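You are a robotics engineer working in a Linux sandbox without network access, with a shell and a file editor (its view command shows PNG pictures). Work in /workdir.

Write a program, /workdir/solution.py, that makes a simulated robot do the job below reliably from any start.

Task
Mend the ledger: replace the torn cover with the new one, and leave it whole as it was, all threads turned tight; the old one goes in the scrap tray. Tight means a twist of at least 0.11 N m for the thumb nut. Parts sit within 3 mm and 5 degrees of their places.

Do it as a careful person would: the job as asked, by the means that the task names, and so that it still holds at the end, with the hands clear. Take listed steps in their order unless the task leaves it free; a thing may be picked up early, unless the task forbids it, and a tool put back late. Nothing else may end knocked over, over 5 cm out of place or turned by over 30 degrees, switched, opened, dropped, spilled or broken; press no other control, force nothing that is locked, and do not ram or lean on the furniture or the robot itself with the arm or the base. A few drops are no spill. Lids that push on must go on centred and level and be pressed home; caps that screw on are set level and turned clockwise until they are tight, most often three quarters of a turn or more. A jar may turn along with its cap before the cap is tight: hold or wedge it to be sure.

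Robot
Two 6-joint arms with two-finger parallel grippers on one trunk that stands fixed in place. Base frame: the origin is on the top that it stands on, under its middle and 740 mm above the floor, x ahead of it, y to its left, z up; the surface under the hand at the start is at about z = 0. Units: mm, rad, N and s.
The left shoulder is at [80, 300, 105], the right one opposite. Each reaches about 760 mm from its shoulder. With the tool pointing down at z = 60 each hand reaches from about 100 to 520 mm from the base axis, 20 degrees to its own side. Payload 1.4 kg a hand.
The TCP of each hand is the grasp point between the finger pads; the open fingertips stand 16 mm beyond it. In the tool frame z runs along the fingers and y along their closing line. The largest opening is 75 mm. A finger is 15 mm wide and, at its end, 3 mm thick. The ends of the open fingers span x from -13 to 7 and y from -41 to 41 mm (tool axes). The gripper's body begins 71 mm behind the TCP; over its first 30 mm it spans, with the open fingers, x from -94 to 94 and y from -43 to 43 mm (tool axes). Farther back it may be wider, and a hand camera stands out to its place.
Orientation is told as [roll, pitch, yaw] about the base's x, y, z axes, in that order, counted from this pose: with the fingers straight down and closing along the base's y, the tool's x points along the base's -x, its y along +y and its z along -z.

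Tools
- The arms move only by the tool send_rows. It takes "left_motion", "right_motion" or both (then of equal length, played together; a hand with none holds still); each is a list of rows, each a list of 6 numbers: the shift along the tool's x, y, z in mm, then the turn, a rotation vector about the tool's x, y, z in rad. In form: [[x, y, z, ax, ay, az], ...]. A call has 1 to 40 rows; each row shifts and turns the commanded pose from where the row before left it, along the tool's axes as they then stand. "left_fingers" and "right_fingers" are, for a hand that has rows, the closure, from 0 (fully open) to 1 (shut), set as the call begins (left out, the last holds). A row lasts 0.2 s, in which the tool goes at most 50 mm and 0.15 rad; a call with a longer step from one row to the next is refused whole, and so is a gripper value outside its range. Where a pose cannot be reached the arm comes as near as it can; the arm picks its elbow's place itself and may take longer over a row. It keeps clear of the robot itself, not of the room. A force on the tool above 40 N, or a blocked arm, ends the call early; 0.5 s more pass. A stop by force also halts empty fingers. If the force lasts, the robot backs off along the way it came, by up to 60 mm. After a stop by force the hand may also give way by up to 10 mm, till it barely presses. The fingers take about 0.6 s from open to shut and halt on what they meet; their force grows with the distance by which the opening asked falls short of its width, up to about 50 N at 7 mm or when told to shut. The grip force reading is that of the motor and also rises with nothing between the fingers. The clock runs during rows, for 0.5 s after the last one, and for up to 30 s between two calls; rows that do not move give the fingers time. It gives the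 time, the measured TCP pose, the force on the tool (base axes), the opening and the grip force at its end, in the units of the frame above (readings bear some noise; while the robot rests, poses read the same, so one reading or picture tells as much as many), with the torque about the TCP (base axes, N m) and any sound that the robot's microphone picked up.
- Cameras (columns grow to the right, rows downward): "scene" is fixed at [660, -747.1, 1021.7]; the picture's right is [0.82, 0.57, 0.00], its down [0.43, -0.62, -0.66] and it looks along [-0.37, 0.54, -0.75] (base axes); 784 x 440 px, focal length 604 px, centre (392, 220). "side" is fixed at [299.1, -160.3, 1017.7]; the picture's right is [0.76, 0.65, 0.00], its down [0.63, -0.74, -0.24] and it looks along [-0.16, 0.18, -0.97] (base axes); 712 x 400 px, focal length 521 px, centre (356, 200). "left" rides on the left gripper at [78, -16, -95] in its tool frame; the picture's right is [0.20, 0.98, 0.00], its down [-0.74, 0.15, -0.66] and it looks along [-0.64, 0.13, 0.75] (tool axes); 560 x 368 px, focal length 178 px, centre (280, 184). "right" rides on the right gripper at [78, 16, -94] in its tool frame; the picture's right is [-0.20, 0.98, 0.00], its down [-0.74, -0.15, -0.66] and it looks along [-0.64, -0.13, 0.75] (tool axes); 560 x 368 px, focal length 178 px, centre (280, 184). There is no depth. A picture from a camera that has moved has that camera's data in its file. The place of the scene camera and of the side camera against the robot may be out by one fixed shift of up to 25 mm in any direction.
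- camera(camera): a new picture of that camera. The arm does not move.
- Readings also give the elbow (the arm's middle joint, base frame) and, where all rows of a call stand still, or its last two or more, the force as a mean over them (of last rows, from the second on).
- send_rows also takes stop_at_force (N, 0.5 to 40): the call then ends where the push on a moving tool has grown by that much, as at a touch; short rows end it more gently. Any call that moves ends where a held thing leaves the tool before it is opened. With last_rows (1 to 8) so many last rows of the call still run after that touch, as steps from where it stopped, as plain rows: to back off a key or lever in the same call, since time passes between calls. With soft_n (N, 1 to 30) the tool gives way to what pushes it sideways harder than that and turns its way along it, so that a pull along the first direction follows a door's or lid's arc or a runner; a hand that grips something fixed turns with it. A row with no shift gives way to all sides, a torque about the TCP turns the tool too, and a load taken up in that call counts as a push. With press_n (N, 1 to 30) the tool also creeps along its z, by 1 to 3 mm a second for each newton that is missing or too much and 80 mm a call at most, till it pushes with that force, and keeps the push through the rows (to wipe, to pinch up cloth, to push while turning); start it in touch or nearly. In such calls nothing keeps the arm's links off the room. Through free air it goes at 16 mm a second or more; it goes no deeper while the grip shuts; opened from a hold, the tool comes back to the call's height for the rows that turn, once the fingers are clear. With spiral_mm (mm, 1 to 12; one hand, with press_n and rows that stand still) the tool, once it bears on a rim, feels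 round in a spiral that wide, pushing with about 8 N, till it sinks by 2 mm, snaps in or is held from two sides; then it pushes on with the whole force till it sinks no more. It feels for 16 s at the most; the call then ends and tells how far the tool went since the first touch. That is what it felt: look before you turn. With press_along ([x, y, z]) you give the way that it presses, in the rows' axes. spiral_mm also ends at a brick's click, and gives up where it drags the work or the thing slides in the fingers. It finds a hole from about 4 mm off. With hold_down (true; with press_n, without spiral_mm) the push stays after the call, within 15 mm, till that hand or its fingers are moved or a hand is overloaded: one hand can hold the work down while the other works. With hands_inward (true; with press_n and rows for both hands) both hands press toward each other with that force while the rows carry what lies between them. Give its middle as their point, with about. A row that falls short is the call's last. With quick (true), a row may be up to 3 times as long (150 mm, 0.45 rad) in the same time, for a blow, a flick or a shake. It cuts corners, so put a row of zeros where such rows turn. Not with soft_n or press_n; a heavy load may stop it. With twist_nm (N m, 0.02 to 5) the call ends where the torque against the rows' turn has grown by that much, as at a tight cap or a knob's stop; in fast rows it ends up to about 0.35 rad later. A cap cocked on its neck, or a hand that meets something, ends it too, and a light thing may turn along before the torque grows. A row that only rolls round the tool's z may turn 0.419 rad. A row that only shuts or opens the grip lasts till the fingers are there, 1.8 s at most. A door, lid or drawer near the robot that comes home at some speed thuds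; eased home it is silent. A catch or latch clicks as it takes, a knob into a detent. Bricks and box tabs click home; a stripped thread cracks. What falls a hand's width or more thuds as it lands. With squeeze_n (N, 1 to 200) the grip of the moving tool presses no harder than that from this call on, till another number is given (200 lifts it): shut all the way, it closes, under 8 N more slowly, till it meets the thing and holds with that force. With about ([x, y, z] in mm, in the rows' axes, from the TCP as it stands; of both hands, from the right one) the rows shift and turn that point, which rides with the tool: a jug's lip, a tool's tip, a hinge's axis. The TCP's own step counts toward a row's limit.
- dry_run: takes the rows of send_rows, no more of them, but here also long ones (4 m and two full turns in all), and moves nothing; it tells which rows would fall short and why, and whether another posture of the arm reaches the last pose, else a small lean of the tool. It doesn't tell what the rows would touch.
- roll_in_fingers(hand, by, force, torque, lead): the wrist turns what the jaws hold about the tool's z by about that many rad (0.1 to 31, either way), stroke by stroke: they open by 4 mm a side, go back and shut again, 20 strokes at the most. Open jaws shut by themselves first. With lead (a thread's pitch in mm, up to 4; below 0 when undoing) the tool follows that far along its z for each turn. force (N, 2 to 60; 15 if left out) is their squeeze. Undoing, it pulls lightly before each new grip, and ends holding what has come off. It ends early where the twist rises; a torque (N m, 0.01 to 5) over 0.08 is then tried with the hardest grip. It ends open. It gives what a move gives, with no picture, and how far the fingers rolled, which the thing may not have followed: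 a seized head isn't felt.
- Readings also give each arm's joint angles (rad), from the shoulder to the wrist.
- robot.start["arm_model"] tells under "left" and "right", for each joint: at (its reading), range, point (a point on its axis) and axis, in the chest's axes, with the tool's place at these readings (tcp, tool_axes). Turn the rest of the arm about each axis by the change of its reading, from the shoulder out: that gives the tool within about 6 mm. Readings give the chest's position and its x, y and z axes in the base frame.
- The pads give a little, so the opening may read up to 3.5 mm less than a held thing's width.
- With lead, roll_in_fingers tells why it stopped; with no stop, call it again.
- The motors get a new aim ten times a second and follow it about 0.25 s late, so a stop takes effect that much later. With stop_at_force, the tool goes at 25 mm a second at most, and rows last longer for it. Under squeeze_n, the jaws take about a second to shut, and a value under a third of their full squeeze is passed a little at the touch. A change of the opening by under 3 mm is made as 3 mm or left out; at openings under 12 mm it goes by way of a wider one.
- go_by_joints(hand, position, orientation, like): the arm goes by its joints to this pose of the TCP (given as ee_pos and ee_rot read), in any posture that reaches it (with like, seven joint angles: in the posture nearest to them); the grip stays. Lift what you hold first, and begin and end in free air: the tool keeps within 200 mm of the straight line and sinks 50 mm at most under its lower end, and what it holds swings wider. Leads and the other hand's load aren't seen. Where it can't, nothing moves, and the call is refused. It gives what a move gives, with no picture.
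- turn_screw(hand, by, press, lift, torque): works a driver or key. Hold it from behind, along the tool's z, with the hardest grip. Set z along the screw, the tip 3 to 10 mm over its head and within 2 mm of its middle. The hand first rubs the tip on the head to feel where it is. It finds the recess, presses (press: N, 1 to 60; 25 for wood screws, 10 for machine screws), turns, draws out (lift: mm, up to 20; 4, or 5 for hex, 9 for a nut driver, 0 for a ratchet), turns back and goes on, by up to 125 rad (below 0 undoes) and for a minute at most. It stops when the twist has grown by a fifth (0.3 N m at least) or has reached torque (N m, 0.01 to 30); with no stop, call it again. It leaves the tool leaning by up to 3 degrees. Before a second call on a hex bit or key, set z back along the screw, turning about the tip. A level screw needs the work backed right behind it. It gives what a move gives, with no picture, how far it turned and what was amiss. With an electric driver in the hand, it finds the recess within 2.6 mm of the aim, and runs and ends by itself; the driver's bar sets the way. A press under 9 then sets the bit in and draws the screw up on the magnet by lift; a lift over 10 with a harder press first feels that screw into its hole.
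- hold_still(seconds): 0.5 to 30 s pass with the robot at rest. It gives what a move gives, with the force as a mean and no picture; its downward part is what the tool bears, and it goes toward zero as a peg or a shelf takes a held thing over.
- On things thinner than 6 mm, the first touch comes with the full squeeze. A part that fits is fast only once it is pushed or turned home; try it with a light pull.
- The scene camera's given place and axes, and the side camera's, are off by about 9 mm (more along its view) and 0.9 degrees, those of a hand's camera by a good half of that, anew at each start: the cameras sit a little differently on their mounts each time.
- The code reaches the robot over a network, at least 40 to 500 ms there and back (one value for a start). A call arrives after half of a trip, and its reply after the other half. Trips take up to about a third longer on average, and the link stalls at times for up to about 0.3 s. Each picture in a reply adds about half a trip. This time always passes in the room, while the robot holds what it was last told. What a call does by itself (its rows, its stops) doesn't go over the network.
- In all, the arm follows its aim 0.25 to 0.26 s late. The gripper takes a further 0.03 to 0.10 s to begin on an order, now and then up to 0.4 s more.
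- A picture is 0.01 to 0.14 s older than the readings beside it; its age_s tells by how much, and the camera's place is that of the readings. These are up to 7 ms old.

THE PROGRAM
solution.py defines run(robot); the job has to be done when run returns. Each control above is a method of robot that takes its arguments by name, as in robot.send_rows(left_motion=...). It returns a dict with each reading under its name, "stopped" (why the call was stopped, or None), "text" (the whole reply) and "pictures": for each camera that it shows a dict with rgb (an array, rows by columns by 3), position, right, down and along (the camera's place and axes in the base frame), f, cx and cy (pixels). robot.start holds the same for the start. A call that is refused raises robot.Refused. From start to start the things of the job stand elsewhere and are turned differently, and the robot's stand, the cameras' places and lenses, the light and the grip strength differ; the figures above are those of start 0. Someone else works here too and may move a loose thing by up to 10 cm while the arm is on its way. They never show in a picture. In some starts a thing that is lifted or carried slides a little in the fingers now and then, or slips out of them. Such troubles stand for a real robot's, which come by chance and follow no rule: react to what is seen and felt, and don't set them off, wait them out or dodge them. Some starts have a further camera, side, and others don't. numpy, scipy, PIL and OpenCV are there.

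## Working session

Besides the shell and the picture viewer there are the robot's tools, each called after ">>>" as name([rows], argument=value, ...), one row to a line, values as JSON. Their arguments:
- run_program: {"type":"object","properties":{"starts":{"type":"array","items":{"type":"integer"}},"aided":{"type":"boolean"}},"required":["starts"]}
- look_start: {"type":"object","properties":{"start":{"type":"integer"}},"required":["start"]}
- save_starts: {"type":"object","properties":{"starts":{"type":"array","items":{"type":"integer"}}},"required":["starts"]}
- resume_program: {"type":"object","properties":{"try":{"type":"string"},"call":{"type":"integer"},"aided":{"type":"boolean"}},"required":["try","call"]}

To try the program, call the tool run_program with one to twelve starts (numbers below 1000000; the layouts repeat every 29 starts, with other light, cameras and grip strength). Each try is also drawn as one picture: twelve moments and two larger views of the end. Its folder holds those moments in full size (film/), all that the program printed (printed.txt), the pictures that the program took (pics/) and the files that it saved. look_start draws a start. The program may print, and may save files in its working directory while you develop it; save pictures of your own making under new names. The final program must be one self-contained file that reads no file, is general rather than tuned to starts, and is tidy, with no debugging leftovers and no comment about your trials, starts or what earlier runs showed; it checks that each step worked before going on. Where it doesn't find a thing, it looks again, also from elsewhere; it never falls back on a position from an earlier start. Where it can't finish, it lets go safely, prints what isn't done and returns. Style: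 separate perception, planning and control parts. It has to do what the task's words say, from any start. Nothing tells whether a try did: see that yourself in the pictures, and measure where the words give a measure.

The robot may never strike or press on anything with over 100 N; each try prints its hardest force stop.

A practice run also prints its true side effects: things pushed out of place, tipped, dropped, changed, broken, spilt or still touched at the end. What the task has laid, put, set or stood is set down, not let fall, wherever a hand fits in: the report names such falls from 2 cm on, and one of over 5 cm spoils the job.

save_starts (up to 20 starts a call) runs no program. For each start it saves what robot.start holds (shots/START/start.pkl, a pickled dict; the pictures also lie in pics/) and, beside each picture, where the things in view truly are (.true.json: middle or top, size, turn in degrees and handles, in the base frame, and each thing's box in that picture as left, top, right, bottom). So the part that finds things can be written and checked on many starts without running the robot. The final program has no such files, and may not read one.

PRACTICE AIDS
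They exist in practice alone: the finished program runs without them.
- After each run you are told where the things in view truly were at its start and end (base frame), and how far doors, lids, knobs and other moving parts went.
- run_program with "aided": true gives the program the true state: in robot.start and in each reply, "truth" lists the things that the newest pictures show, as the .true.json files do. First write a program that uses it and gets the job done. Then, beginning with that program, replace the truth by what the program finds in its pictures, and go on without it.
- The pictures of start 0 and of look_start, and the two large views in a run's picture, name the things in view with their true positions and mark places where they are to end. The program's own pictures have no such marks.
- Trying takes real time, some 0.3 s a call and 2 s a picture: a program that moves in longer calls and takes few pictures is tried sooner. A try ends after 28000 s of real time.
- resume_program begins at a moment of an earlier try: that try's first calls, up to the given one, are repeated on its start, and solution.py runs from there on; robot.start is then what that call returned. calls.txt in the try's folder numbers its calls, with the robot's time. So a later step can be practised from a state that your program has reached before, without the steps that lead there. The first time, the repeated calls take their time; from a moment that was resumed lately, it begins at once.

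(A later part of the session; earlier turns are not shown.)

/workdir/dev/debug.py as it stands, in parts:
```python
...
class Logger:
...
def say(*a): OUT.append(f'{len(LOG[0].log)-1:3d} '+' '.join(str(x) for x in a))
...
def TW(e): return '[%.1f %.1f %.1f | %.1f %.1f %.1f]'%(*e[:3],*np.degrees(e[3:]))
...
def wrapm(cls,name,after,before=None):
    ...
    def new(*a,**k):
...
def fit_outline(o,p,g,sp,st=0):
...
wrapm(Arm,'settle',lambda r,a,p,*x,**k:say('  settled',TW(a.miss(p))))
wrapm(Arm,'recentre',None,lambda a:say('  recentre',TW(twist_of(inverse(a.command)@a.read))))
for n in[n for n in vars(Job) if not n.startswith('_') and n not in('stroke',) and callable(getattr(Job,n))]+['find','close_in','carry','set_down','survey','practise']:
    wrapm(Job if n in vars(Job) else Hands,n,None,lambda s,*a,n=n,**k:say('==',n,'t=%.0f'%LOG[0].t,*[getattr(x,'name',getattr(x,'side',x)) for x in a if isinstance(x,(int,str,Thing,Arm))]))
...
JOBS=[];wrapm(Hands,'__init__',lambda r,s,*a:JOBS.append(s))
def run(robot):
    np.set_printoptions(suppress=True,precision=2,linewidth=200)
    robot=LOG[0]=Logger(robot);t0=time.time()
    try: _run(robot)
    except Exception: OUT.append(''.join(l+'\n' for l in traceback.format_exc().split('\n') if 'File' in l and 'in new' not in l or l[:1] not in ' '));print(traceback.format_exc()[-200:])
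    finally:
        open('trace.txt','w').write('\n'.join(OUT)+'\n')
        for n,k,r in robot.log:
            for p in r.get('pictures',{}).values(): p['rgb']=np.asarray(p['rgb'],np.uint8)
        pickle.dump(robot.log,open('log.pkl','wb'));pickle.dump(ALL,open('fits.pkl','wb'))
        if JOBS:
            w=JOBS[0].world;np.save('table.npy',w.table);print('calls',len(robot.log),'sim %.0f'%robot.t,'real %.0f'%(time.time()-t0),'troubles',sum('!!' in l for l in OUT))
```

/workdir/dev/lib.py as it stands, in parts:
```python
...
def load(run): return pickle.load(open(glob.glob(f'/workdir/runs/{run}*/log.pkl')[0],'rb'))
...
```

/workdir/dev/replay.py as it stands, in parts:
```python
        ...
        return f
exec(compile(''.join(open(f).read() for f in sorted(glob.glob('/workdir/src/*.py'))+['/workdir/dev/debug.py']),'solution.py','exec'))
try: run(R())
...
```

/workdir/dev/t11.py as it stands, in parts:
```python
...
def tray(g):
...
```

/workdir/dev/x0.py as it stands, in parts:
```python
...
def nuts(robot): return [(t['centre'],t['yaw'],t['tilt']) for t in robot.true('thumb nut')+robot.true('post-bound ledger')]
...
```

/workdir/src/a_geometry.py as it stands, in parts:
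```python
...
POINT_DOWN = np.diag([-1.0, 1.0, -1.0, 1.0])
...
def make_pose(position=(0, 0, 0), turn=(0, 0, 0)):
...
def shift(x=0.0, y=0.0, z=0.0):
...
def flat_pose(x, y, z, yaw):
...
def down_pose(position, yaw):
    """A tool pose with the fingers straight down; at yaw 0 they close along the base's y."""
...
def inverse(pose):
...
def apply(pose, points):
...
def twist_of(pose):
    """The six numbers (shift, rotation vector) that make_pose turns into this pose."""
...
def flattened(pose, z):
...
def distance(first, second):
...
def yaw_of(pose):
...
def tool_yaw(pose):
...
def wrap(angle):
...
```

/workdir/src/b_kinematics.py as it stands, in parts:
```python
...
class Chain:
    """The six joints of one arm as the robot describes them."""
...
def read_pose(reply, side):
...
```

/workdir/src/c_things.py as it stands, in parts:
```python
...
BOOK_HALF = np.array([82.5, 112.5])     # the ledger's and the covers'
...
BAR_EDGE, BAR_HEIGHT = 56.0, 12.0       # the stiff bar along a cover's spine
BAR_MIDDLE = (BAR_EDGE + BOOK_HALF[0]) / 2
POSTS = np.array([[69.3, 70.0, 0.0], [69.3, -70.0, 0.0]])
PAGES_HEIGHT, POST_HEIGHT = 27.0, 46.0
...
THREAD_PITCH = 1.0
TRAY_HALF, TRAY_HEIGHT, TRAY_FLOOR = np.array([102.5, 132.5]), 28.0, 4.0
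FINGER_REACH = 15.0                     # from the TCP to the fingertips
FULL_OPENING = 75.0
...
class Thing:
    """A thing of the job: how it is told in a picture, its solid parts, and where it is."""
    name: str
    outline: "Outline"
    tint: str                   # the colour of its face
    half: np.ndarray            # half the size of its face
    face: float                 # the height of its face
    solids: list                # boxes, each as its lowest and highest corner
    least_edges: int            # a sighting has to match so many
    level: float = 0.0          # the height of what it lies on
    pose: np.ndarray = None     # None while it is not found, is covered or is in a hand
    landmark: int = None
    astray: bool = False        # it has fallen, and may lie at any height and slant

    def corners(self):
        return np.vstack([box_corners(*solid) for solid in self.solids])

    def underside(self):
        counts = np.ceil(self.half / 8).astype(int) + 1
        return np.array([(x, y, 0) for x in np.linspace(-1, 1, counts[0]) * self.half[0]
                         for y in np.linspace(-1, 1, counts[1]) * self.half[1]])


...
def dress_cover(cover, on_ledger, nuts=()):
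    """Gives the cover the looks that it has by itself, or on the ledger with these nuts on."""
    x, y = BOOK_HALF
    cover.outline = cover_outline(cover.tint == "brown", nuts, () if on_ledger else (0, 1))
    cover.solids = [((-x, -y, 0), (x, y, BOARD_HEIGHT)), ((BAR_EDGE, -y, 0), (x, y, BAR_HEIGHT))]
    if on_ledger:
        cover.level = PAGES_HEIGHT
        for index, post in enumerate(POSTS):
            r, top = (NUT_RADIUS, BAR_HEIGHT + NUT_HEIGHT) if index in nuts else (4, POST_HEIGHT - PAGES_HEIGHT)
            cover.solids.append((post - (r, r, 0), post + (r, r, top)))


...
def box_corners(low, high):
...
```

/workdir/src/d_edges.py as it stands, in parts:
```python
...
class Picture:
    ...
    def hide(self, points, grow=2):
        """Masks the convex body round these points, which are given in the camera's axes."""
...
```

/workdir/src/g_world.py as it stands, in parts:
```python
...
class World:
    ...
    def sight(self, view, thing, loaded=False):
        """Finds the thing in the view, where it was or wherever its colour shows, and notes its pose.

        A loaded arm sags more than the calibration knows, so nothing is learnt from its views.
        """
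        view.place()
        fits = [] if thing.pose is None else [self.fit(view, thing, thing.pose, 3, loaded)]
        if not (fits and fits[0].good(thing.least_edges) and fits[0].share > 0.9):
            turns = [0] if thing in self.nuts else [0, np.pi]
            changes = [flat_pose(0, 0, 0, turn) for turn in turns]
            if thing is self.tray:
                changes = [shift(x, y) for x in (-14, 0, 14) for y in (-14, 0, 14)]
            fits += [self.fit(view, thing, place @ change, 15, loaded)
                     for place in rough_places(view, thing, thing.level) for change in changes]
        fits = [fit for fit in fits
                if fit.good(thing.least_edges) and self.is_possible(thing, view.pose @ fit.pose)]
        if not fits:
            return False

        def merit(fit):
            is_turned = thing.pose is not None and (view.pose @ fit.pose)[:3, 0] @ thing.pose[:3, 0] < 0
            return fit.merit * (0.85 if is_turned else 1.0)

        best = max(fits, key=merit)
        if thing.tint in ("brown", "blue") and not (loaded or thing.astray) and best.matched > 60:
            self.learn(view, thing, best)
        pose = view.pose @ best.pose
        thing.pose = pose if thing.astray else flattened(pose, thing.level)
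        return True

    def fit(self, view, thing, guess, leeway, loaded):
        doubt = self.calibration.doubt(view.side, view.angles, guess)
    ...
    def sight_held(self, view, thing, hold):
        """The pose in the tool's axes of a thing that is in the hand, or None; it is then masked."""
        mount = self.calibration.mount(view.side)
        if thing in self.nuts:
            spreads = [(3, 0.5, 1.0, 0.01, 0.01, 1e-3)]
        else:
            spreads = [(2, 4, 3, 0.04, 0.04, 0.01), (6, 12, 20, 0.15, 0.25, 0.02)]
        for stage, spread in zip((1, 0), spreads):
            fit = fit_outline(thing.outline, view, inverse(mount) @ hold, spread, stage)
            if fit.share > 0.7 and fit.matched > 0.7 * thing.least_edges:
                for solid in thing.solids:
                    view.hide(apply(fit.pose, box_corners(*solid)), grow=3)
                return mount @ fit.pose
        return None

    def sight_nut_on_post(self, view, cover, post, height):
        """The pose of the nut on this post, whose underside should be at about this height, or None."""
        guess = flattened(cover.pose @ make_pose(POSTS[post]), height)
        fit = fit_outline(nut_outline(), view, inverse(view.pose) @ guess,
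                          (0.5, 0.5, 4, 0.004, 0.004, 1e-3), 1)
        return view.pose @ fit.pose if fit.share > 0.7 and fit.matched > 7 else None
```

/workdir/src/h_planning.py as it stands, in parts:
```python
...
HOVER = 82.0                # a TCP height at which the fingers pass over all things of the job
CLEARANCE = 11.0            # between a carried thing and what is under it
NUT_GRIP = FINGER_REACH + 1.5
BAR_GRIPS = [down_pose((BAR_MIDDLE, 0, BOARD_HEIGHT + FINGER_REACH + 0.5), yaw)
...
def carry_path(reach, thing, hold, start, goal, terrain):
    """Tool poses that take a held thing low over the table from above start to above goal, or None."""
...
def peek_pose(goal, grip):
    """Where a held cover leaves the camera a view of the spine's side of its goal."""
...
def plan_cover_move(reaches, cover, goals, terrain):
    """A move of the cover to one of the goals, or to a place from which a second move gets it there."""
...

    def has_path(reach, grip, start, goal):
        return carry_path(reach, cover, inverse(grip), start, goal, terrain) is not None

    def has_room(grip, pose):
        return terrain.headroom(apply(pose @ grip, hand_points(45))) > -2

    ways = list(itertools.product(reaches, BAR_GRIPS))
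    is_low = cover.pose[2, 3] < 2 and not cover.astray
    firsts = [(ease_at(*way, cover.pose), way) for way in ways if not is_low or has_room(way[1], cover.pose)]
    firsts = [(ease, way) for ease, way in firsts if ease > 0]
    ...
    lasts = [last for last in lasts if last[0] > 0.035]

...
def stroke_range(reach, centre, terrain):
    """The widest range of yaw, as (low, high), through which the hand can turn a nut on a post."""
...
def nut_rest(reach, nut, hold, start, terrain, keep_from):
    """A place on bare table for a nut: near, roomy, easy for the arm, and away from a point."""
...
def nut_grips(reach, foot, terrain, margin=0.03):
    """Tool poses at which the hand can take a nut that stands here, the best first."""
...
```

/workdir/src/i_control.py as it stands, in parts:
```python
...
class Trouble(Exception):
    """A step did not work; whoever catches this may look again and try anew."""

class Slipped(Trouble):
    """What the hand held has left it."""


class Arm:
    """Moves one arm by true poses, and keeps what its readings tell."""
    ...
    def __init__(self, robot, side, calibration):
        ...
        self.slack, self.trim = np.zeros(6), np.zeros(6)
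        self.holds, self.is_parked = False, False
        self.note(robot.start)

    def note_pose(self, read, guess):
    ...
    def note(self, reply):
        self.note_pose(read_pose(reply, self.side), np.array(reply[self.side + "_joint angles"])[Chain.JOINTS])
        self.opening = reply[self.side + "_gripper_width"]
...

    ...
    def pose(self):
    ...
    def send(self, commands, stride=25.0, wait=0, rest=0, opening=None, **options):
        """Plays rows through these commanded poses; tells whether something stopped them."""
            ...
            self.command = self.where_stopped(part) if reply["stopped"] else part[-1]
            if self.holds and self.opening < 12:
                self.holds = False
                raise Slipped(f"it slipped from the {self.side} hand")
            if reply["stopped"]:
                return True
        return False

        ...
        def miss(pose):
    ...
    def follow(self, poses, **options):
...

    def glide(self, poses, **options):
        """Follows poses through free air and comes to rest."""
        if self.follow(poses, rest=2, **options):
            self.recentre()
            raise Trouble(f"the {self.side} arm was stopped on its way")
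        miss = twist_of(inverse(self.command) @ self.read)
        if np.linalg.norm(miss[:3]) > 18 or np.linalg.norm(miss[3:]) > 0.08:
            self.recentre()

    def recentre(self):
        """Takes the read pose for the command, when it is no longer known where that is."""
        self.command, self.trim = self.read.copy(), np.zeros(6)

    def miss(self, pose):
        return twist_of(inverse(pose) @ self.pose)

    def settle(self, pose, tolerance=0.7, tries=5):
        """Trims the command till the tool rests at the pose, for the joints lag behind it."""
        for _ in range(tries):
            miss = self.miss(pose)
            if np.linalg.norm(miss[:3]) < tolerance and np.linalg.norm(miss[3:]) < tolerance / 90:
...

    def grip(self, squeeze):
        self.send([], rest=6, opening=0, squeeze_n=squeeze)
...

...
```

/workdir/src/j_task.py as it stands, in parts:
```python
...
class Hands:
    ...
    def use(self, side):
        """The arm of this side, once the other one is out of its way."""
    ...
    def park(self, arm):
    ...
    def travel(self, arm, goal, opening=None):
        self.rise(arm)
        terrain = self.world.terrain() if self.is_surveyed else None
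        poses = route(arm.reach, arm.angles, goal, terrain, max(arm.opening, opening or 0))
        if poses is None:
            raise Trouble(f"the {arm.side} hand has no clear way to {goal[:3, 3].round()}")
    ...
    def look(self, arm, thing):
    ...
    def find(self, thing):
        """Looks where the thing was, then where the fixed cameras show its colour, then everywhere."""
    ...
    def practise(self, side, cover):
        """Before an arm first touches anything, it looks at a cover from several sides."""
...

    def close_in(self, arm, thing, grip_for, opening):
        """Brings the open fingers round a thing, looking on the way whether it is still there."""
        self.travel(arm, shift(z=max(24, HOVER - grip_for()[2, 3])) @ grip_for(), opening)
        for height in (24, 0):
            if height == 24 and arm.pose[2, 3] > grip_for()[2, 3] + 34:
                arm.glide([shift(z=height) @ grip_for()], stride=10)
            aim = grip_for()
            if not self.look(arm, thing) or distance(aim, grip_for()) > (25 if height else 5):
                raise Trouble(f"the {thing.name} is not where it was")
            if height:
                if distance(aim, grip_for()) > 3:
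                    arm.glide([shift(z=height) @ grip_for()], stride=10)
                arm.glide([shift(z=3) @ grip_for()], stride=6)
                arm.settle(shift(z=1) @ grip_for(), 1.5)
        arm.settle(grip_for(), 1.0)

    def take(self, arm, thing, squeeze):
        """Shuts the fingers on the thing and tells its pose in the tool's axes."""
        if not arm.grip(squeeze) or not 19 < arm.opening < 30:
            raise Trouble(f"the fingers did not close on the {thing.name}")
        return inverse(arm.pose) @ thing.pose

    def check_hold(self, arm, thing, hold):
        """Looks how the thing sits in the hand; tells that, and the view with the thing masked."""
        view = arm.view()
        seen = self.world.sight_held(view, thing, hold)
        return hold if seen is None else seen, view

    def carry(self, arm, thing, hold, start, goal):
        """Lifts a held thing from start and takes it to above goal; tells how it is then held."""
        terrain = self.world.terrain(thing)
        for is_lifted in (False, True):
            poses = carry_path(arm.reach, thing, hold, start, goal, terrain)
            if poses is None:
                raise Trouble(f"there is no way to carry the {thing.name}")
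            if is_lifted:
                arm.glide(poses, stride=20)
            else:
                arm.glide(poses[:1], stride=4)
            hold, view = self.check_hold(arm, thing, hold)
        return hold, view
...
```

```bash
cd /workdir; python3 - <<'EOF'
s=open('src/i_control.py').read()
s=s.replace('''class Slipped(Trouble):
    """What the hand held has left it."""


''','')
s=s.replace("        self.holds, self.is_parked = False, False\n","        self.held, self.hold = None, None       # a thing in the hand, and its pose in the tool's axes\n        self.is_parked = False\n")
s=s.replace('''            if self.holds and self.opening < 12:
                self.holds = False
                raise Slipped(f"it slipped from the {self.side} hand")
''','''            if self.held is not None and self.opening < 12:
                raise Trouble(f"the {self.let_go(astray=True).name} slipped from the {self.side} hand")
''')
a=s.index("    def glide(");b=s.index("    def miss(self")
s=s[:a]+'''    def glide(self, poses, **options):
        """Follows poses through free air and comes to rest."""
        was_stopped = self.follow(poses, rest=2, **options)
        lag = twist_of(inverse(self.command) @ self.read)
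        if was_stopped or np.linalg.norm(lag[:3]) > 25 or np.linalg.norm(lag[3:]) > 0.12:
            self.command, self.trim = self.read.copy(), np.zeros(6)
            raise Trouble(f"the {self.side} arm did not get where it was sent")

    def reset_command(self):
        """In free air: makes the read pose the commanded one, whatever stops have made of that."""
        turn = Rotation.from_matrix((self.read @ POINT_DOWN)[:3, :3]).as_euler("xyz")
        try:
            reply = self.robot.go_by_joints(hand=self.side, position=self.read[:3, 3].tolist(),
                                            orientation=turn.tolist(), like=self.joints)
        except self.robot.Refused:
            return
        self.command, self.trim, self.was_stopped = self.read.copy(), np.zeros(6), False
        self.note(reply)

'''+s[b:]
s=s.replace('''        self.note_pose(read_pose(reply, self.side), np.array(reply[self.side + "_joint angles"])[Chain.JOINTS])''','''        self.joints = list(reply[self.side + "_joint angles"])
        self.note_pose(read_pose(reply, self.side), np.array(self.joints)[Chain.JOINTS])''')
s=s.replace("        self.is_parked = False\n        self.note(robot.start)","        self.is_parked, self.was_stopped = False, False\n        self.note(robot.start)")
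s=s.replace('''            if reply["stopped"]:
                return True''','''            if reply["stopped"]:
                self.was_stopped = True
                return True''')
a=s.index("    def grip(self")
s=s[:a]+'''    def shut(self, squeeze):
        """Shuts the fingers; tells whether they met something as wide as a nut or a cover's bar."""
        self.send([], rest=6, opening=0, squeeze_n=squeeze)
        return 19 < self.opening < 30

    def open(self, opening):
        self.send([], rest=4, opening=opening)

    def take(self, thing, hold):
        self.held, self.hold = thing, hold
        thing.pose, thing.landmark = None, None

    def let_go(self, astray=False):
        """Books the held thing as lying where it is now."""
        thing, self.held = self.held, None
        thing.pose, thing.astray = self.pose @ self.hold, astray
        return thing

    def feel(self, pose, force, stride=2.0):
        """Goes slowly toward a pose; tells whether it met something on the way."""
        return self.follow([pose], stride=stride, stop_at_force=force)
'''
open('src/i_control.py','w').write(s)

s=open('src/c_things.py').read()
s=s.replace("    astray: bool = False ","    on_ledger: bool = False     # a cover that sits on the posts\n    astray: bool = False ")
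s=s.replace("    x, y = BOOK_HALF\n    cover.outline =","    x, y = BOOK_HALF\n    cover.on_ledger = on_ledger\n    cover.outline =")
s=s.replace("FINGER_REACH = 15.0 ","FINGER_REACH = 16.0 ")
open('src/c_things.py','w').write(s)

s=open('src/g_world.py').read()
s=s.replace('''        thing.pose = pose if thing.astray else flattened(pose, thing.level)
''','''        thing.pose = pose if thing.astray else flattened(pose, thing.level)
        if thing.on_ledger:
            self.ledger.pose = flattened(pose, 0)
''')
a=s.index("        for stage, spread in zip((1, 0)");b=s.index("    def sight_nut_on_post")
s=s[:a]+'''        seen = None
        for stage, spread in zip((1, 0), spreads):
            fit = fit_outline(thing.outline, view, inverse(mount) @ hold, spread, stage)
            if fit.share > 0.62 and fit.matched > 0.7 * thing.least_edges:
                seen = hold = mount @ fit.pose
                break
        for solid in thing.solids:
            view.hide(apply(inverse(mount) @ hold, box_corners(*solid)), grow=3)
        return seen

'''+s[b:]
open('src/g_world.py','w').write(s)

s=open('src/h_planning.py').read()
s=s.replace("NUT_GRIP = FINGER_REACH + 1.5","NUT_GRIP = FINGER_REACH + 1.5   # the TCP over a gripped nut's underside")
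s=s.replace("    is_low = cover.pose[2, 3] < 2 and not cover.astray\n","    is_low = cover.level == 0 and not cover.astray\n")
open('src/h_planning.py','w').write(s)

s=open('src/j_task.py').read()
s=s[:s.index("    def close_in(")]
s=s.replace('''        self.rise(arm)
        terrain = self.world.terrain() if''','''        self.rise(arm)
        if arm.was_stopped and arm.pose[2, 3] > 65:
            arm.reset_command()
        terrain = self.world.terrain() if''')
s+='''    def close_in(self, arm, thing, grip_for, opening):
        """Brings the open fingers round a thing, looking on the way whether it is still there."""
        def check(leeway):
            aim = grip_for()
            if not self.look(arm, thing) or distance(aim, grip_for()) > leeway:
                raise Trouble(f"the {thing.name} is not where it was")
            return distance(aim, grip_for())

        self.travel(arm, shift(z=max(24, HOVER - grip_for()[2, 3])) @ grip_for(), opening)
        if arm.pose[2, 3] > grip_for()[2, 3] + 34:
            arm.glide([shift(z=26) @ grip_for()], stride=12)
        if check(25) > 3:
            arm.glide([shift(z=22) @ grip_for()], stride=10)
        arm.glide([shift(z=7) @ grip_for()], stride=6)
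        check(4)
        arm.settle(shift(z=3.5) @ grip_for(), 1.0, 4)
        arm.follow([grip_for()], stride=2, rest=1)
        if arm.pose[2, 3] > grip_for()[2, 3] + 2:
            arm.feel(shift(z=-2) @ grip_for(), 4)

    def pick(self, arm, thing, grip_for, opening, squeeze):
        self.close_in(arm, thing, grip_for, opening)
        if not arm.shut(squeeze):
            raise Trouble(f"the fingers did not close on the {thing.name}")
        if thing in self.world.nuts:
            thing.pose = flat_pose(*thing.pose[:3, 3], tool_yaw(arm.pose))
        hold = inverse(arm.pose) @ thing.pose
        if thing in self.world.nuts:
            hold[1, 3] = 0
        arm.take(thing, hold)

    def check_hold(self, arm):
        """Looks how the held thing sits in the hand; gives the view with the thing masked."""
        view = arm.view()
        seen = self.world.sight_held(view, arm.held, arm.hold)
        if seen is not None:
            arm.hold = seen
        return view

    def carry(self, arm, goal):
        """Lifts the held thing and takes it low over the table to above the goal."""
        start, terrain = arm.pose @ arm.hold, self.world.terrain()
        start = flattened(start, start[2, 3])
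        for is_lifted in (False, True):
            poses = carry_path(arm.reach, arm.held, arm.hold, start, goal, terrain)
            if poses is None:
                raise Trouble(f"there is no way to carry the {arm.held.name}")
            if is_lifted:
                arm.settle(poses[0], 2.5, 2)
                arm.glide(poses, stride=20)
            else:
                arm.trim = np.zeros(6)
                arm.glide([shift(z=3) @ poses[0]], stride=4)
            view = self.check_hold(arm)
        return view

    def set_down(self, arm, goal, opening):
        """Lowers the held thing till it bears on what is at the goal's height, and leaves it there."""
        tool = goal @ inverse(arm.hold)
        if arm.pose[2, 3] > tool[2, 3] + 16 and arm.feel(shift(z=8) @ tool, 9, stride=5):
            raise Trouble(f"something is in the way of the {arm.held.name}")
        arm.settle(shift(z=6) @ tool, 2.0, 3)
        for _ in range(2):
            arm.feel(shift(z=-5) @ tool, 4)
            if arm.pose[2, 3] < tool[2, 3] + 2:
                break
        thing = arm.let_go()
        thing.level = goal[2, 3]
        thing.pose = flattened(thing.pose, thing.level)
        arm.open(opening)
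        self.rise(arm)
        if not self.look(arm, thing):
            thing.astray = True
            raise Trouble(f"the {thing.name} does not lie as it was put")


class Job(Hands):
    """Mending the ledger, step by step."""

    SEAT = PAGES_HEIGHT + BAR_HEIGHT        # the height of a tight nut's underside
    FREE = POST_HEIGHT - 1                  # that of a nut that lies loose on its post

    def post_arm(self, cover, post):
        """The arm with the longest stroke at this post, and that stroke's ends."""
        centre, terrain = apply(cover.pose, POSTS[post]), self.world.terrain()
        strokes = {reach.side: stroke_range(reach, centre, terrain) for reach in self.reaches}
        side = max(strokes, key=lambda side: min(3.0, np.ptp(strokes[side])) + 0.8 * (side == "left"))
        if np.ptp(strokes[side]) < 0.4:
            raise Trouble("no hand has room to turn the nut")
        return self.use(side), strokes[side]

    def stroke(self, arm, centre, yaws, heights, pace=0.14, **options):
        shares = np.linspace(0, 1, int(abs(yaws[1] - yaws[0]) / pace) + 2)[1:]
        return arm.follow([down_pose((*centre[:2], np.interp(share, (0, 1), heights)),
                                     np.interp(share, (0, 1), yaws)) for share in shares], **options)

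    def take_nut_off(self, post):
        world, cover, nut = self.world, self.world.torn, self.world.nuts[post]
        arm, (low, high) = self.post_arm(cover, post)
        self.practise(arm.side, cover)
        rise = THREAD_PITCH * (high - low) / (2 * np.pi)
        height = self.SEAT

        def grip_for():
            return down_pose((*apply(cover.pose, POSTS[post])[:2], height + NUT_GRIP + 0.5), low)

        self.close_in(arm, cover, grip_for, 40)
        arm.trim = np.zeros(6)
        for count in range(60):
            centre, z = grip_for()[:3, 3], grip_for()[2, 3]
            self.stroke(arm, centre, (low, high), (z, z + rise), wait=5, opening=0, squeeze_n=30)
            cover.landmark = None
            height = min(height + rise, self.FREE)
            if (count + 1) * rise > self.FREE - self.SEAT + 0.3:
                arm.take(nut, inverse(down_pose((0, 0, NUT_GRIP + 0.5), 0)))
                if not arm.feel(shift(z=12) @ down_pose(grip_for()[:3, 3], high), 4.5):
                    break
                arm.held = None
            self.stroke(arm, centre, (high, low), (z + rise, z + rise), wait=3, opening=40, rest=1)
            if count % 3 == 2:
                view = arm.view()
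                world.sight(view, cover)
                world.sight_nut_on_post(view, cover, post, height)
        dress_cover(cover, True, [k for k in (0, 1) if k > post])
        goal = nut_rest(arm.reach, nut, arm.hold, arm.pose @ arm.hold, world.terrain(), world.new.pose[:2, 3])
        self.carry(arm, goal)
        self.set_down(arm, goal, 42)

    def bring_cover(self, cover, goals):
        """Carries the cover to beside one of the goals, by way of the table if need be."""
        world = self.world
        for _ in range(5):
            move = plan_cover_move(self.reaches, cover, goals(), world.terrain(cover))
            if move is None:
                raise Trouble(f"no hand can bring the {cover.name} to its place")
            if move.side not in self.practised:
                self.practise(move.side, cover)
                continue
            arm = self.use(move.side)
            self.pick(arm, cover, lambda: cover.pose @ move.grip, 46, 45)
            dress_cover(cover, False)
            if move.is_last:
                return arm, move, self.carry(arm, peek_pose(move.goal, move.grip))
            self.carry(arm, move.goal)
            self.set_down(arm, move.goal, 40)
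        raise Trouble(f"the {cover.name} gets no nearer to its place")

    def scrap_torn_cover(self):
        world = self.world

        def goals():
            return [world.tray.pose @ flat_pose(0, 0, TRAY_FLOOR, turn) @ shift(x=-4) for turn in (0, np.pi)]

        self.find(world.tray)
        arm, move, view = self.bring_cover(world.torn, goals)
        world.sight(view, world.tray, loaded=True)
        goal = min(goals(), key=lambda goal: abs(wrap(yaw_of(goal) - yaw_of(move.goal))))
        arm.glide([flattened(goal, TRAY_HEIGHT + CLEARANCE) @ inverse(arm.hold)], stride=12)
        self.set_down(arm, goal, 36)

    def fit_new_cover(self):
        world = self.world
        self.find(world.ledger)
        arm, move, view = self.bring_cover(world.new, lambda: [flattened(world.ledger.pose, PAGES_HEIGHT)])
        world.sight(view, world.ledger, loaded=True)
        self.seat_cover(arm)

    def seat_cover(self, arm):
        world = self.world

        def tool_at(z):
            return flattened(world.ledger.pose, z) @ inverse(arm.hold)

        arm.glide([tool_at(POST_HEIGHT + 10), tool_at(POST_HEIGHT + 6)], stride=8)
        arm.settle(tool_at(POST_HEIGHT + 3), 0.5, 8)
        arm.feel(tool_at(POST_HEIGHT - 10), 5, stride=1.5)
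        if (arm.pose @ arm.hold @ shift(BAR_MIDDLE))[2, 3] > POST_HEIGHT - 4:
            arm.send([], rest=3, press_n=8, spiral_mm=4)
            arm.command = arm.read.copy()
        arm.feel(tool_at(PAGES_HEIGHT - 5), 6)
        cover = arm.let_go()
        cover.pose = flattened(world.ledger.pose, PAGES_HEIGHT)
        dress_cover(cover, True)
        arm.open(40)
        self.rise(arm)
        self.look(arm, cover)

    def put_nut_on(self, post):
        world, cover, nut = self.world, self.world.new, self.world.nuts[post]
        arm, (low, high) = self.post_arm(cover, post)
        yaw = tool_yaw(nut_grips(arm.reach, nut.pose[:3, 3], world.terrain(nut))[0])
        self.pick(arm, nut, lambda: down_pose(nut.pose[:3, 3] + (0, 0, NUT_GRIP), yaw), 42, 30)
        view = self.carry(arm, flat_pose(*apply(cover.pose, POSTS[post])[:2], POST_HEIGHT + 16, high))
        world.sight(view, cover)
        centre = apply(cover.pose, POSTS[post])

        def tool_at(z, yaw):
            return down_pose((*centre[:2], z), yaw) @ make_pose(-arm.hold[:3, 3])

        arm.glide([tool_at(POST_HEIGHT + 5, high)], stride=4)
        arm.settle(tool_at(POST_HEIGHT + 2, high), 0.4, 8)
        arm.feel(tool_at(POST_HEIGHT - 6, high), 4, stride=1)
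        arm.trim = np.zeros(6)
        arm.follow([tool_at(POST_HEIGHT - 3.5, yaw) for yaw in np.arange(high, low, -0.1)])
        arm.held = None
        arm.open(40)
        self.rise(arm)
        world.sight_nut_on_post(arm.view(), cover, post, self.FREE)

    def screw_nut_down(self, post):
        world, cover = self.world, self.world.new
        arm, (low, high) = self.post_arm(cover, post)
        rise = THREAD_PITCH * (high - low) / (2 * np.pi)
        height = self.FREE - 0.5

        def grip_for():
            return down_pose((*apply(cover.pose, POSTS[post])[:2], height + NUT_GRIP + 0.5), high)

        self.close_in(arm, cover, grip_for, 40)
        arm.trim = np.zeros(6)
        for count in range(16):
            centre, z = grip_for()[:3, 3], grip_for()[2, 3]
            if self.stroke(arm, centre, (high, low), (z, z - rise - 1), wait=5, opening=0, squeeze_n=30, twist_nm=0.2):
                break
            height = max(height - rise, self.SEAT)
            self.stroke(arm, centre, (low, high), (z - rise, z - rise), wait=3, opening=40, rest=1)
            if count % 2 == 0:
                view = arm.view()
                cover.landmark = None
                world.sight(view, cover)
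                world.sight_nut_on_post(view, cover, post, height)
        arm.open(40)
        dress_cover(cover, True, [k for k in (0, 1) if k <= post])
        self.rise(arm)
        self.look(arm, cover)

    def recover(self):
        for arm in self.arms.values():
            if not arm.is_parked:
                arm.open(46)
                self.rise(arm)

    def attempt(self, step, arguments, things):
        for _ in range(4):
            try:
                return step(*arguments)
            except Trouble as trouble:
                print(trouble)
                self.recover()
                for thing in things:
                    self.find(thing)
        raise Trouble("it does not work")

    def steps(self):
        world = self.world
        return [(self.survey, (), []),
                (self.take_nut_off, (0,), [world.torn]), (self.take_nut_off, (1,), [world.torn]),
                (self.scrap_torn_cover, (), [world.torn]), (self.fit_new_cover, (), [world.new]),
                (self.put_nut_on, (0,), [world.new, world.nuts[0]]), (self.screw_nut_down, (0,), [world.new]),
                (self.put_nut_on, (1,), [world.new, world.nuts[1]]), (self.screw_nut_down, (1,), [world.new])]

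    def mend(self):
        for step in self.steps():
            self.attempt(*step)
        for arm in self.arms.values():
            self.park(arm)


def run(robot):
    Job(robot).mend()
'''
open('src/j_task.py','w').write(s)

s=open('dev/debug.py').read()
s=s.replace("wrapm(Arm,'recentre',None,lambda a:say('  recentre',TW(twist_of(inverse(a.command)@a.read))))","wrapm(Arm,'reset_command',None,lambda a:say('  reset',TW(twist_of(inverse(a.command)@a.read))))")
s=s.replace("n not in('stroke',)","n not in('stroke','attempt','steps','mend','post_arm')").replace("'survey','practise']","'survey']")
s=s.replace("def run(robot):\n    np.set","""import copy,glob,os
RESUME=None
SNAP={}
def THINGS(w): return [w.torn,w.new,w.ledger,w.tray]+w.nuts
def snapshot(job):
    w=job.world
    return copy.deepcopy(dict(call=len(LOG[0].log)-1+OFFSET[0],cal={k:v for k,v in vars(job.calibration).items() if k!='chains'},table=w.table,
        things=[{k:getattr(t,k) for k in('level','pose','landmark','on_ledger','astray')} for t in THINGS(w)],
        arms={h:{k:v for k,v in vars(a).items() if k not in('robot','calibration','chain','reach','held','reply')} for h,a in job.arms.items()},
        job={k:v for k,v in vars(job).items() if isinstance(v,(bool,int,float,set,tuple)) or k in('heights','progress')}))
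def restore(job,S,k):
    w=job.world;vars(job.calibration).update(S['cal']);w.table=S['table'];vars(job).update(S['job'])
    for h,a in job.arms.items(): vars(a).update(S['arms'][h])
    dress_cover(w.torn,k<=3,[p for p in(0,1) if k<=1+p]);dress_cover(w.new,k>4,[p for p in(0,1) if k>6+2*p])
    for t,d in zip(THINGS(w),S['things']): vars(t).update(d)
OFFSET=[0];_steps=Job.steps;_attempt=Job.attempt;K=[0]
def steps(job):
    st=_steps(job)
    if RESUME:
        K[0]=RESUME[1];S=pickle.load(open(glob.glob(f'/workdir/runs/{RESUME[0]}*/snap.pkl')[0],'rb'))[K[0]];restore(job,S,K[0]);OFFSET[0]=S['call']
        return st[RESUME[1]:RESUME[2]]
    return st
def attempt(job,*a):
    SNAP[K[0]]=snapshot(job);say('STEP',K[0],'at call',SNAP[K[0]]['call']);K[0]+=1;pickle.dump(SNAP,open('snap.pkl','wb'));return _attempt(job,*a)
Job.steps=steps;Job.attempt=attempt
def run(robot):
    np.set""")
s=s.replace("    robot=LOG[0]=Logger(robot);t0=time.time()\n","    robot=LOG[0]=Logger(robot);t0=time.time()\n    if RESUME: robot.start=pickle.load(open(glob.glob(f'/workdir/runs/{RESUME[0]}*/log.pkl')[0],'rb'))[0][2];robot.log[0]=('start',{},robot.start)\n")
open('dev/debug.py','w').write(s)
EOF
dev/mk.sh dev/debug.py; cd dev; python3 replay.py 012 22; tail -3 rp/trace.txt
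```

```text
calls 23 sim 38 real 4 troubles 0
 22 sight l scrap tray True (246.7 248.6 0.0 y90.7 t0.0) 126/0.92 <255 245 0 y90 t0>
 22 STEP 1 at call 22
 22 == take_nut_off t=38 0
```

>>> run_program(starts=[4,5], aided=true)

```text
start 4: the program ran to its end; ended at 690 s after 258 calls; force stops 0; side effects: none; picture: runs/013_start4/film.png
truly, at the start (base frame, mm): post-bound ledger middle [303.0, 22.0, 23.0], turned 96.0 degrees; new cover middle [288.0, -268.0, 6.0], turned -21.0 degrees; thumb nut middle [365.0, 99.0, 46.0], turned 96.0 degrees; thumb nut middle [226.0, 83.0, 46.0], turned 96.0 degrees; torn cover middle [303.0, 22.0, 33.0], turned 96.0 degrees; scrap top [255.0, 245.0, 4.0], turned 90.0 degrees; scrap tray middle [255.0, 245.0, 14.0], turned 90.0 degrees; pocket volume middle [255.0, -484.0, 62.0], turned 90.0 degrees; pocket volume middle [255.0, -538.0, 62.0], turned 90.0 degrees; sorting stand middle [255.0, -565.0, 19.0], turned 90.0 degrees; pocket volume middle [255.0, -592.0, 62.0], turned -90.0 degrees; pocket volume middle [255.0, -646.0, 62.0], turned 90.0 degrees
truly, at the end (base frame, mm): post-bound ledger middle [302.0, 22.0, 23.0], turned 97.0 degrees; new cover middle [302.0, 22.0, 40.0], turned 98.0 degrees; thumb nut middle [429.0, 165.0, 7.0], turned 120.0 degrees; thumb nut middle [224.0, 82.0, 52.0], turned -9.0 degrees; torn cover middle [252.0, 245.0, 10.0], turned 90.0 degrees; scrap top [255.0, 245.0, 4.0], turned 90.0 degrees; pocket volume middle [255.0, -484.0, 62.0], turned 90.0 degrees; pocket volume middle [255.0, -538.0, 62.0], turned 90.0 degrees; pocket volume middle [255.0, -592.0, 62.0], turned -90.0 degrees; sorting stand middle [255.0, -565.0, 19.0], turned 90.0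 degrees; scrap tray middle [255.0, 245.0, 14.0], turned 90.0 degrees; pocket volume middle [255.0, -646.0, 62.0], turned 90.0 degrees
the new cover is not where it was
the new cover is not where it was
the new cover is not where it was
the new cover is not where it was
                                                                ~~~~~~~~^^^^^^^^
  File "solution.py", line 1700, in attempt
    raise Trouble("it does not work")
<run_path>.Trouble: it does not work

calls 259 sim 690 real 471 troubles 5

start 5: the program ran to its end; ended at 1071 s after 236 calls; force stops 0; side effects: none; picture: runs/013_start5/film.png
truly, at the start (base frame, mm): post-bound ledger middle [241.0, -78.0, 23.0], turned 79.0 degrees; new cover middle [336.0, -324.0, 6.0], turned 1.0 degrees; thumb nut middle [322.0, -23.0, 46.0], turned 79.0 degrees; thumb nut middle [185.0, 3.0, 46.0], turned 79.0 degrees; torn cover middle [241.0, -78.0, 33.0], turned 79.0 degrees; scrap top [305.0, 195.0, 4.0], turned 90.0 degrees; scrap tray middle [305.0, 195.0, 14.0], turned 90.0 degrees; pocket volume middle [305.0, -534.0, 62.0], turned 90.0 degrees; pocket volume middle [305.0, -588.0, 62.0], turned 90.0 degrees; sorting stand middle [305.0, -615.0, 19.0], turned 90.0 degrees; pocket volume middle [305.0, -642.0, 62.0], turned -90.0 degrees; pocket volume middle [305.0, -696.0, 62.0], turned 90.0 degrees
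truly, at the end (base frame, mm): post-bound ledger middle [231.0, -50.0, 23.0], turned 122.0 degrees; new cover middle [336.0, -324.0, 6.0], turned 1.0 degrees; thumb nut middle [254.0, 47.0, 52.0], turned 13.0 degrees; thumb nut middle [109.0, 69.0, 7.0], turned 66.0 degrees; torn cover middle [232.0, -50.0, 33.0], turned 122.0 degrees; scrap top [305.0, 195.0, 4.0], turned 90.0 degrees; scrap tray middle [305.0, 195.0, 14.0], turned 90.0 degrees
the thumb nut slipped from the left hand
the thumb nut slipped from the left hand
the thumb nut slipped from the left hand
the thumb nut slipped from the left hand
                                                                ~~~~~~~~^^^^^^^^
  File "solution.py", line 1700, in attempt
    raise Trouble("it does not work")
<run_path>.Trouble: it does not work

calls 237 sim 1070 real 698 troubles 5
```

```bash
cd /workdir; f=runs/013_start4/trace.txt; grep -E "STEP|!!" $f | tr '\n' ';'; grep -v -E "send l \{'opening': (0|40)\}" $f | awk '/seat_cover/{p=1} p' | cut -c1-175 | head -75
```

```text
  0 STEP 0 at call 0; 22 STEP 1 at call 22; 75 STEP 2 at call 75;116 STEP 3 at call 116;143 STEP 4 at call 143;206 STEP 5 at call 206;236 STEP 6 at call 236;240 !! trouble the new cover is not where it was;245 !! trouble the new cover is not where it was;250 !! trouble the new cover is not where it was;255 !! trouble the new cover is not where it was;258 !! trouble it does not work;194 == seat_cover t=557 left
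201   settled [-0.3 -0.2 -0.2 | -0.1 0.1 0.1]
202   send l {'stop_at_force': 5} (287.3 95.7 58.0 y8.2 t0.2) lag [2.8 1.0 -0.2 | -0.4 0.2 0.1] F [ 0.3 -0.6 -0.6] M [0.04 0.   0.03] w 25.5 STOP row 9 (left hand): the force 
203   send l {'stop_at_force': 6} (287.2 95.8 53.1 y8.3 t0.3) lag [2.8 1.0 -0.1 | 0.1 -0.1 -0.0] F [-0.3  0.7  0. ] M [ 0.05 -0.01 -0.01] w 25.5 STOP row 7 (left hand): the fo
206 sight l new cover False  106/0.71 89/0.55 25/0.14 49/0.52 42/0.38 
206 STEP 5 at call 206
206 == put_nut_on t=574 0
206 == close_in t=574 left thumb nut 42
206   reset [2.2 1.0 3.5 | -0.5 0.6 0.0]
208   send l {'opening': 42} (109.6 82.5 80.9 y-76.8 t0.3) lag [1.4 -0.4 0.9 | 0.1 0.0 -0.3] F [ 0.39 -1.23  0.2 ] M [ 0.02 -0.02  0.01] w 42.4 
210 sight l thumb nut True (110.4 80.0 0.0 y-77.5 t0.0) 24/1.00 <429 165 0 y120 t0> <117 77 0 y62 t0>
212 sight l thumb nut True (110.5 80.2 0.0 y-77.5 t0.0) 22/0.92 <429 165 0 y120 t0> <117 77 0 y62 t0>
216   settled [-0.4 0.2 0.6 | -0.0 0.1 0.2]
218 == carry t=590 left
220 held thumb nut [-0.7 -0.4 0.1 | 0.1 -0.1 -0.0] <429 165 0 y120 t0> <116 79 10 y62 t0>
220   settled [2.1 -0.5 0.9 | -0.1 0.2 -0.0]
222 held thumb nut [-0.3 0.0 0.5 | -0.0 -0.2 0.0] <429 165 0 y120 t0> <225 83 60 y-160 t0>
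222 sight l new cover True (295.7 26.4 27.0 y99.3 t0.0) 141/0.83 140/0.83 32/0.22 40/0.26 77/0.56 <303 22 27 y98 t4>
231   settled [0.2 0.3 0.6 | -0.2 0.2 -0.1]
232   send l {'stop_at_force': 4} (215.5 83.3 64.2 y60.9 t0.2) lag [0.7 0.8 -0.0 | -0.1 0.2 0.3] F [ 0.  -0.4 -0.4] M [-0.02  0.02 -0.01] w 22.8 STOP row 8 (left hand): the fo
236 nut on post (216.3 84.9 40.9 y99.3 t0.2) exp 45.0 <429 165 0 y120 t0> <224 82 45 y-9 t0>
236 STEP 6 at call 236
236 == screw_nut_down t=624 0
236 == close_in t=624 left new cover 40
236   reset [-0.4 1.3 0.4 | 0.3 -0.0 0.3]
240 sight l new cover False  133/0.78 133/0.78 37/0.20 48/0.31 85/0.56 
240 !! trouble the new cover is not where it was
240 == recover t=636
241   send l {'opening': 46} (214.6 84.0 84.9 y59.7 t0.4) lag [-0.2 -0.1 1.4 | -0.2 -0.0 0.5] F [-0.21 -0.35 -0.39] M [ 0.01  0.   -0.03] w 46.0 
241 == find t=638 new cover
243 sight l new cover True (297.0 26.9 27.0 y98.4 t0.0) 158/0.84 157/0.84 106/0.55 66/0.47 53/0.43 <302 22 27 y98 t4>
243 == screw_nut_down t=645 0
243 == close_in t=645 left new cover 40
245 sight l new cover False  141/0.80 140/0.80 35/0.22 50/0.32 80/0.55 
245 !! trouble the new cover is not where it was
245 == recover t=652
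246   send l {'opening': 46} (215.2 86.4 86.5 y60.4 t0.5) lag [-0.1 1.6 -0.1 | -0.3 -0.2 0.4] F [-0.24  0.16 -0.15] M [-0.01  0.    0.  ] w 46.0 
246 == find t=654 new cover
248 sight l new cover True (297.3 26.9 27.0 y98.4 t0.0) 157/0.84 156/0.83 107/0.56 61/0.44 53/0.43 <302 22 27 y98 t4>
248 == screw_nut_down t=660 0
248 == close_in t=660 left new cover 40
250 sight l new cover False  142/0.78 142/0.78 39/0.25 47/0.30 74/0.51 
250 !! trouble the new cover is not where it was
250 == recover t=667
251   send l {'opening': 46} (217.4 84.9 85.9 y60.6 t0.5) lag [0.5 -0.7 0.5 | -0.3 -0.1 0.3] F [ 0.44 -0.71  0.5 ] M [0.   0.01 0.03] w 46.0 
251 == find t=669 new cover
253 sight l new cover True (297.3 26.3 27.0 y98.4 t0.0) 154/0.83 154/0.83 107/0.56 63/0.45 52/0.43 <302 22 27 y98 t4>
253 == screw_nut_down t=675 0
253 == close_in t=675 left new cover 40
255 sight l new cover False  138/0.79 138/0.79 34/0.20 45/0.29 87/0.58 
255 !! trouble the new cover is not where it was
255 == recover t=682
256   send l {'opening': 46} (215.6 84.8 85.0 y60.3 t0.5) lag [1.0 1.2 1.2 | -0.2 -0.2 0.3] F [ 0.74 -0.69  0.51] M [0.01 0.01 0.  ] w 46.0 
256 == find t=684 new cover
258 sight l new cover True (297.5 26.7 27.0 y98.4 t0.0) 154/0.84 154/0.84 106/0.55 66/0.47 48/0.39 <302 22 27 y98 t4>
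258 !! trouble it does not work
Traceback (most recent call last):
  File "solution.py", line 1800, in run
  File "solution.py", line 1718, in run
  File "solution.py", line 1712, in mend
  File "solution.py", line 1794, in attempt
  File "solution.py", line 1700, in attempt
<run_path>.Trouble: it does not work
```

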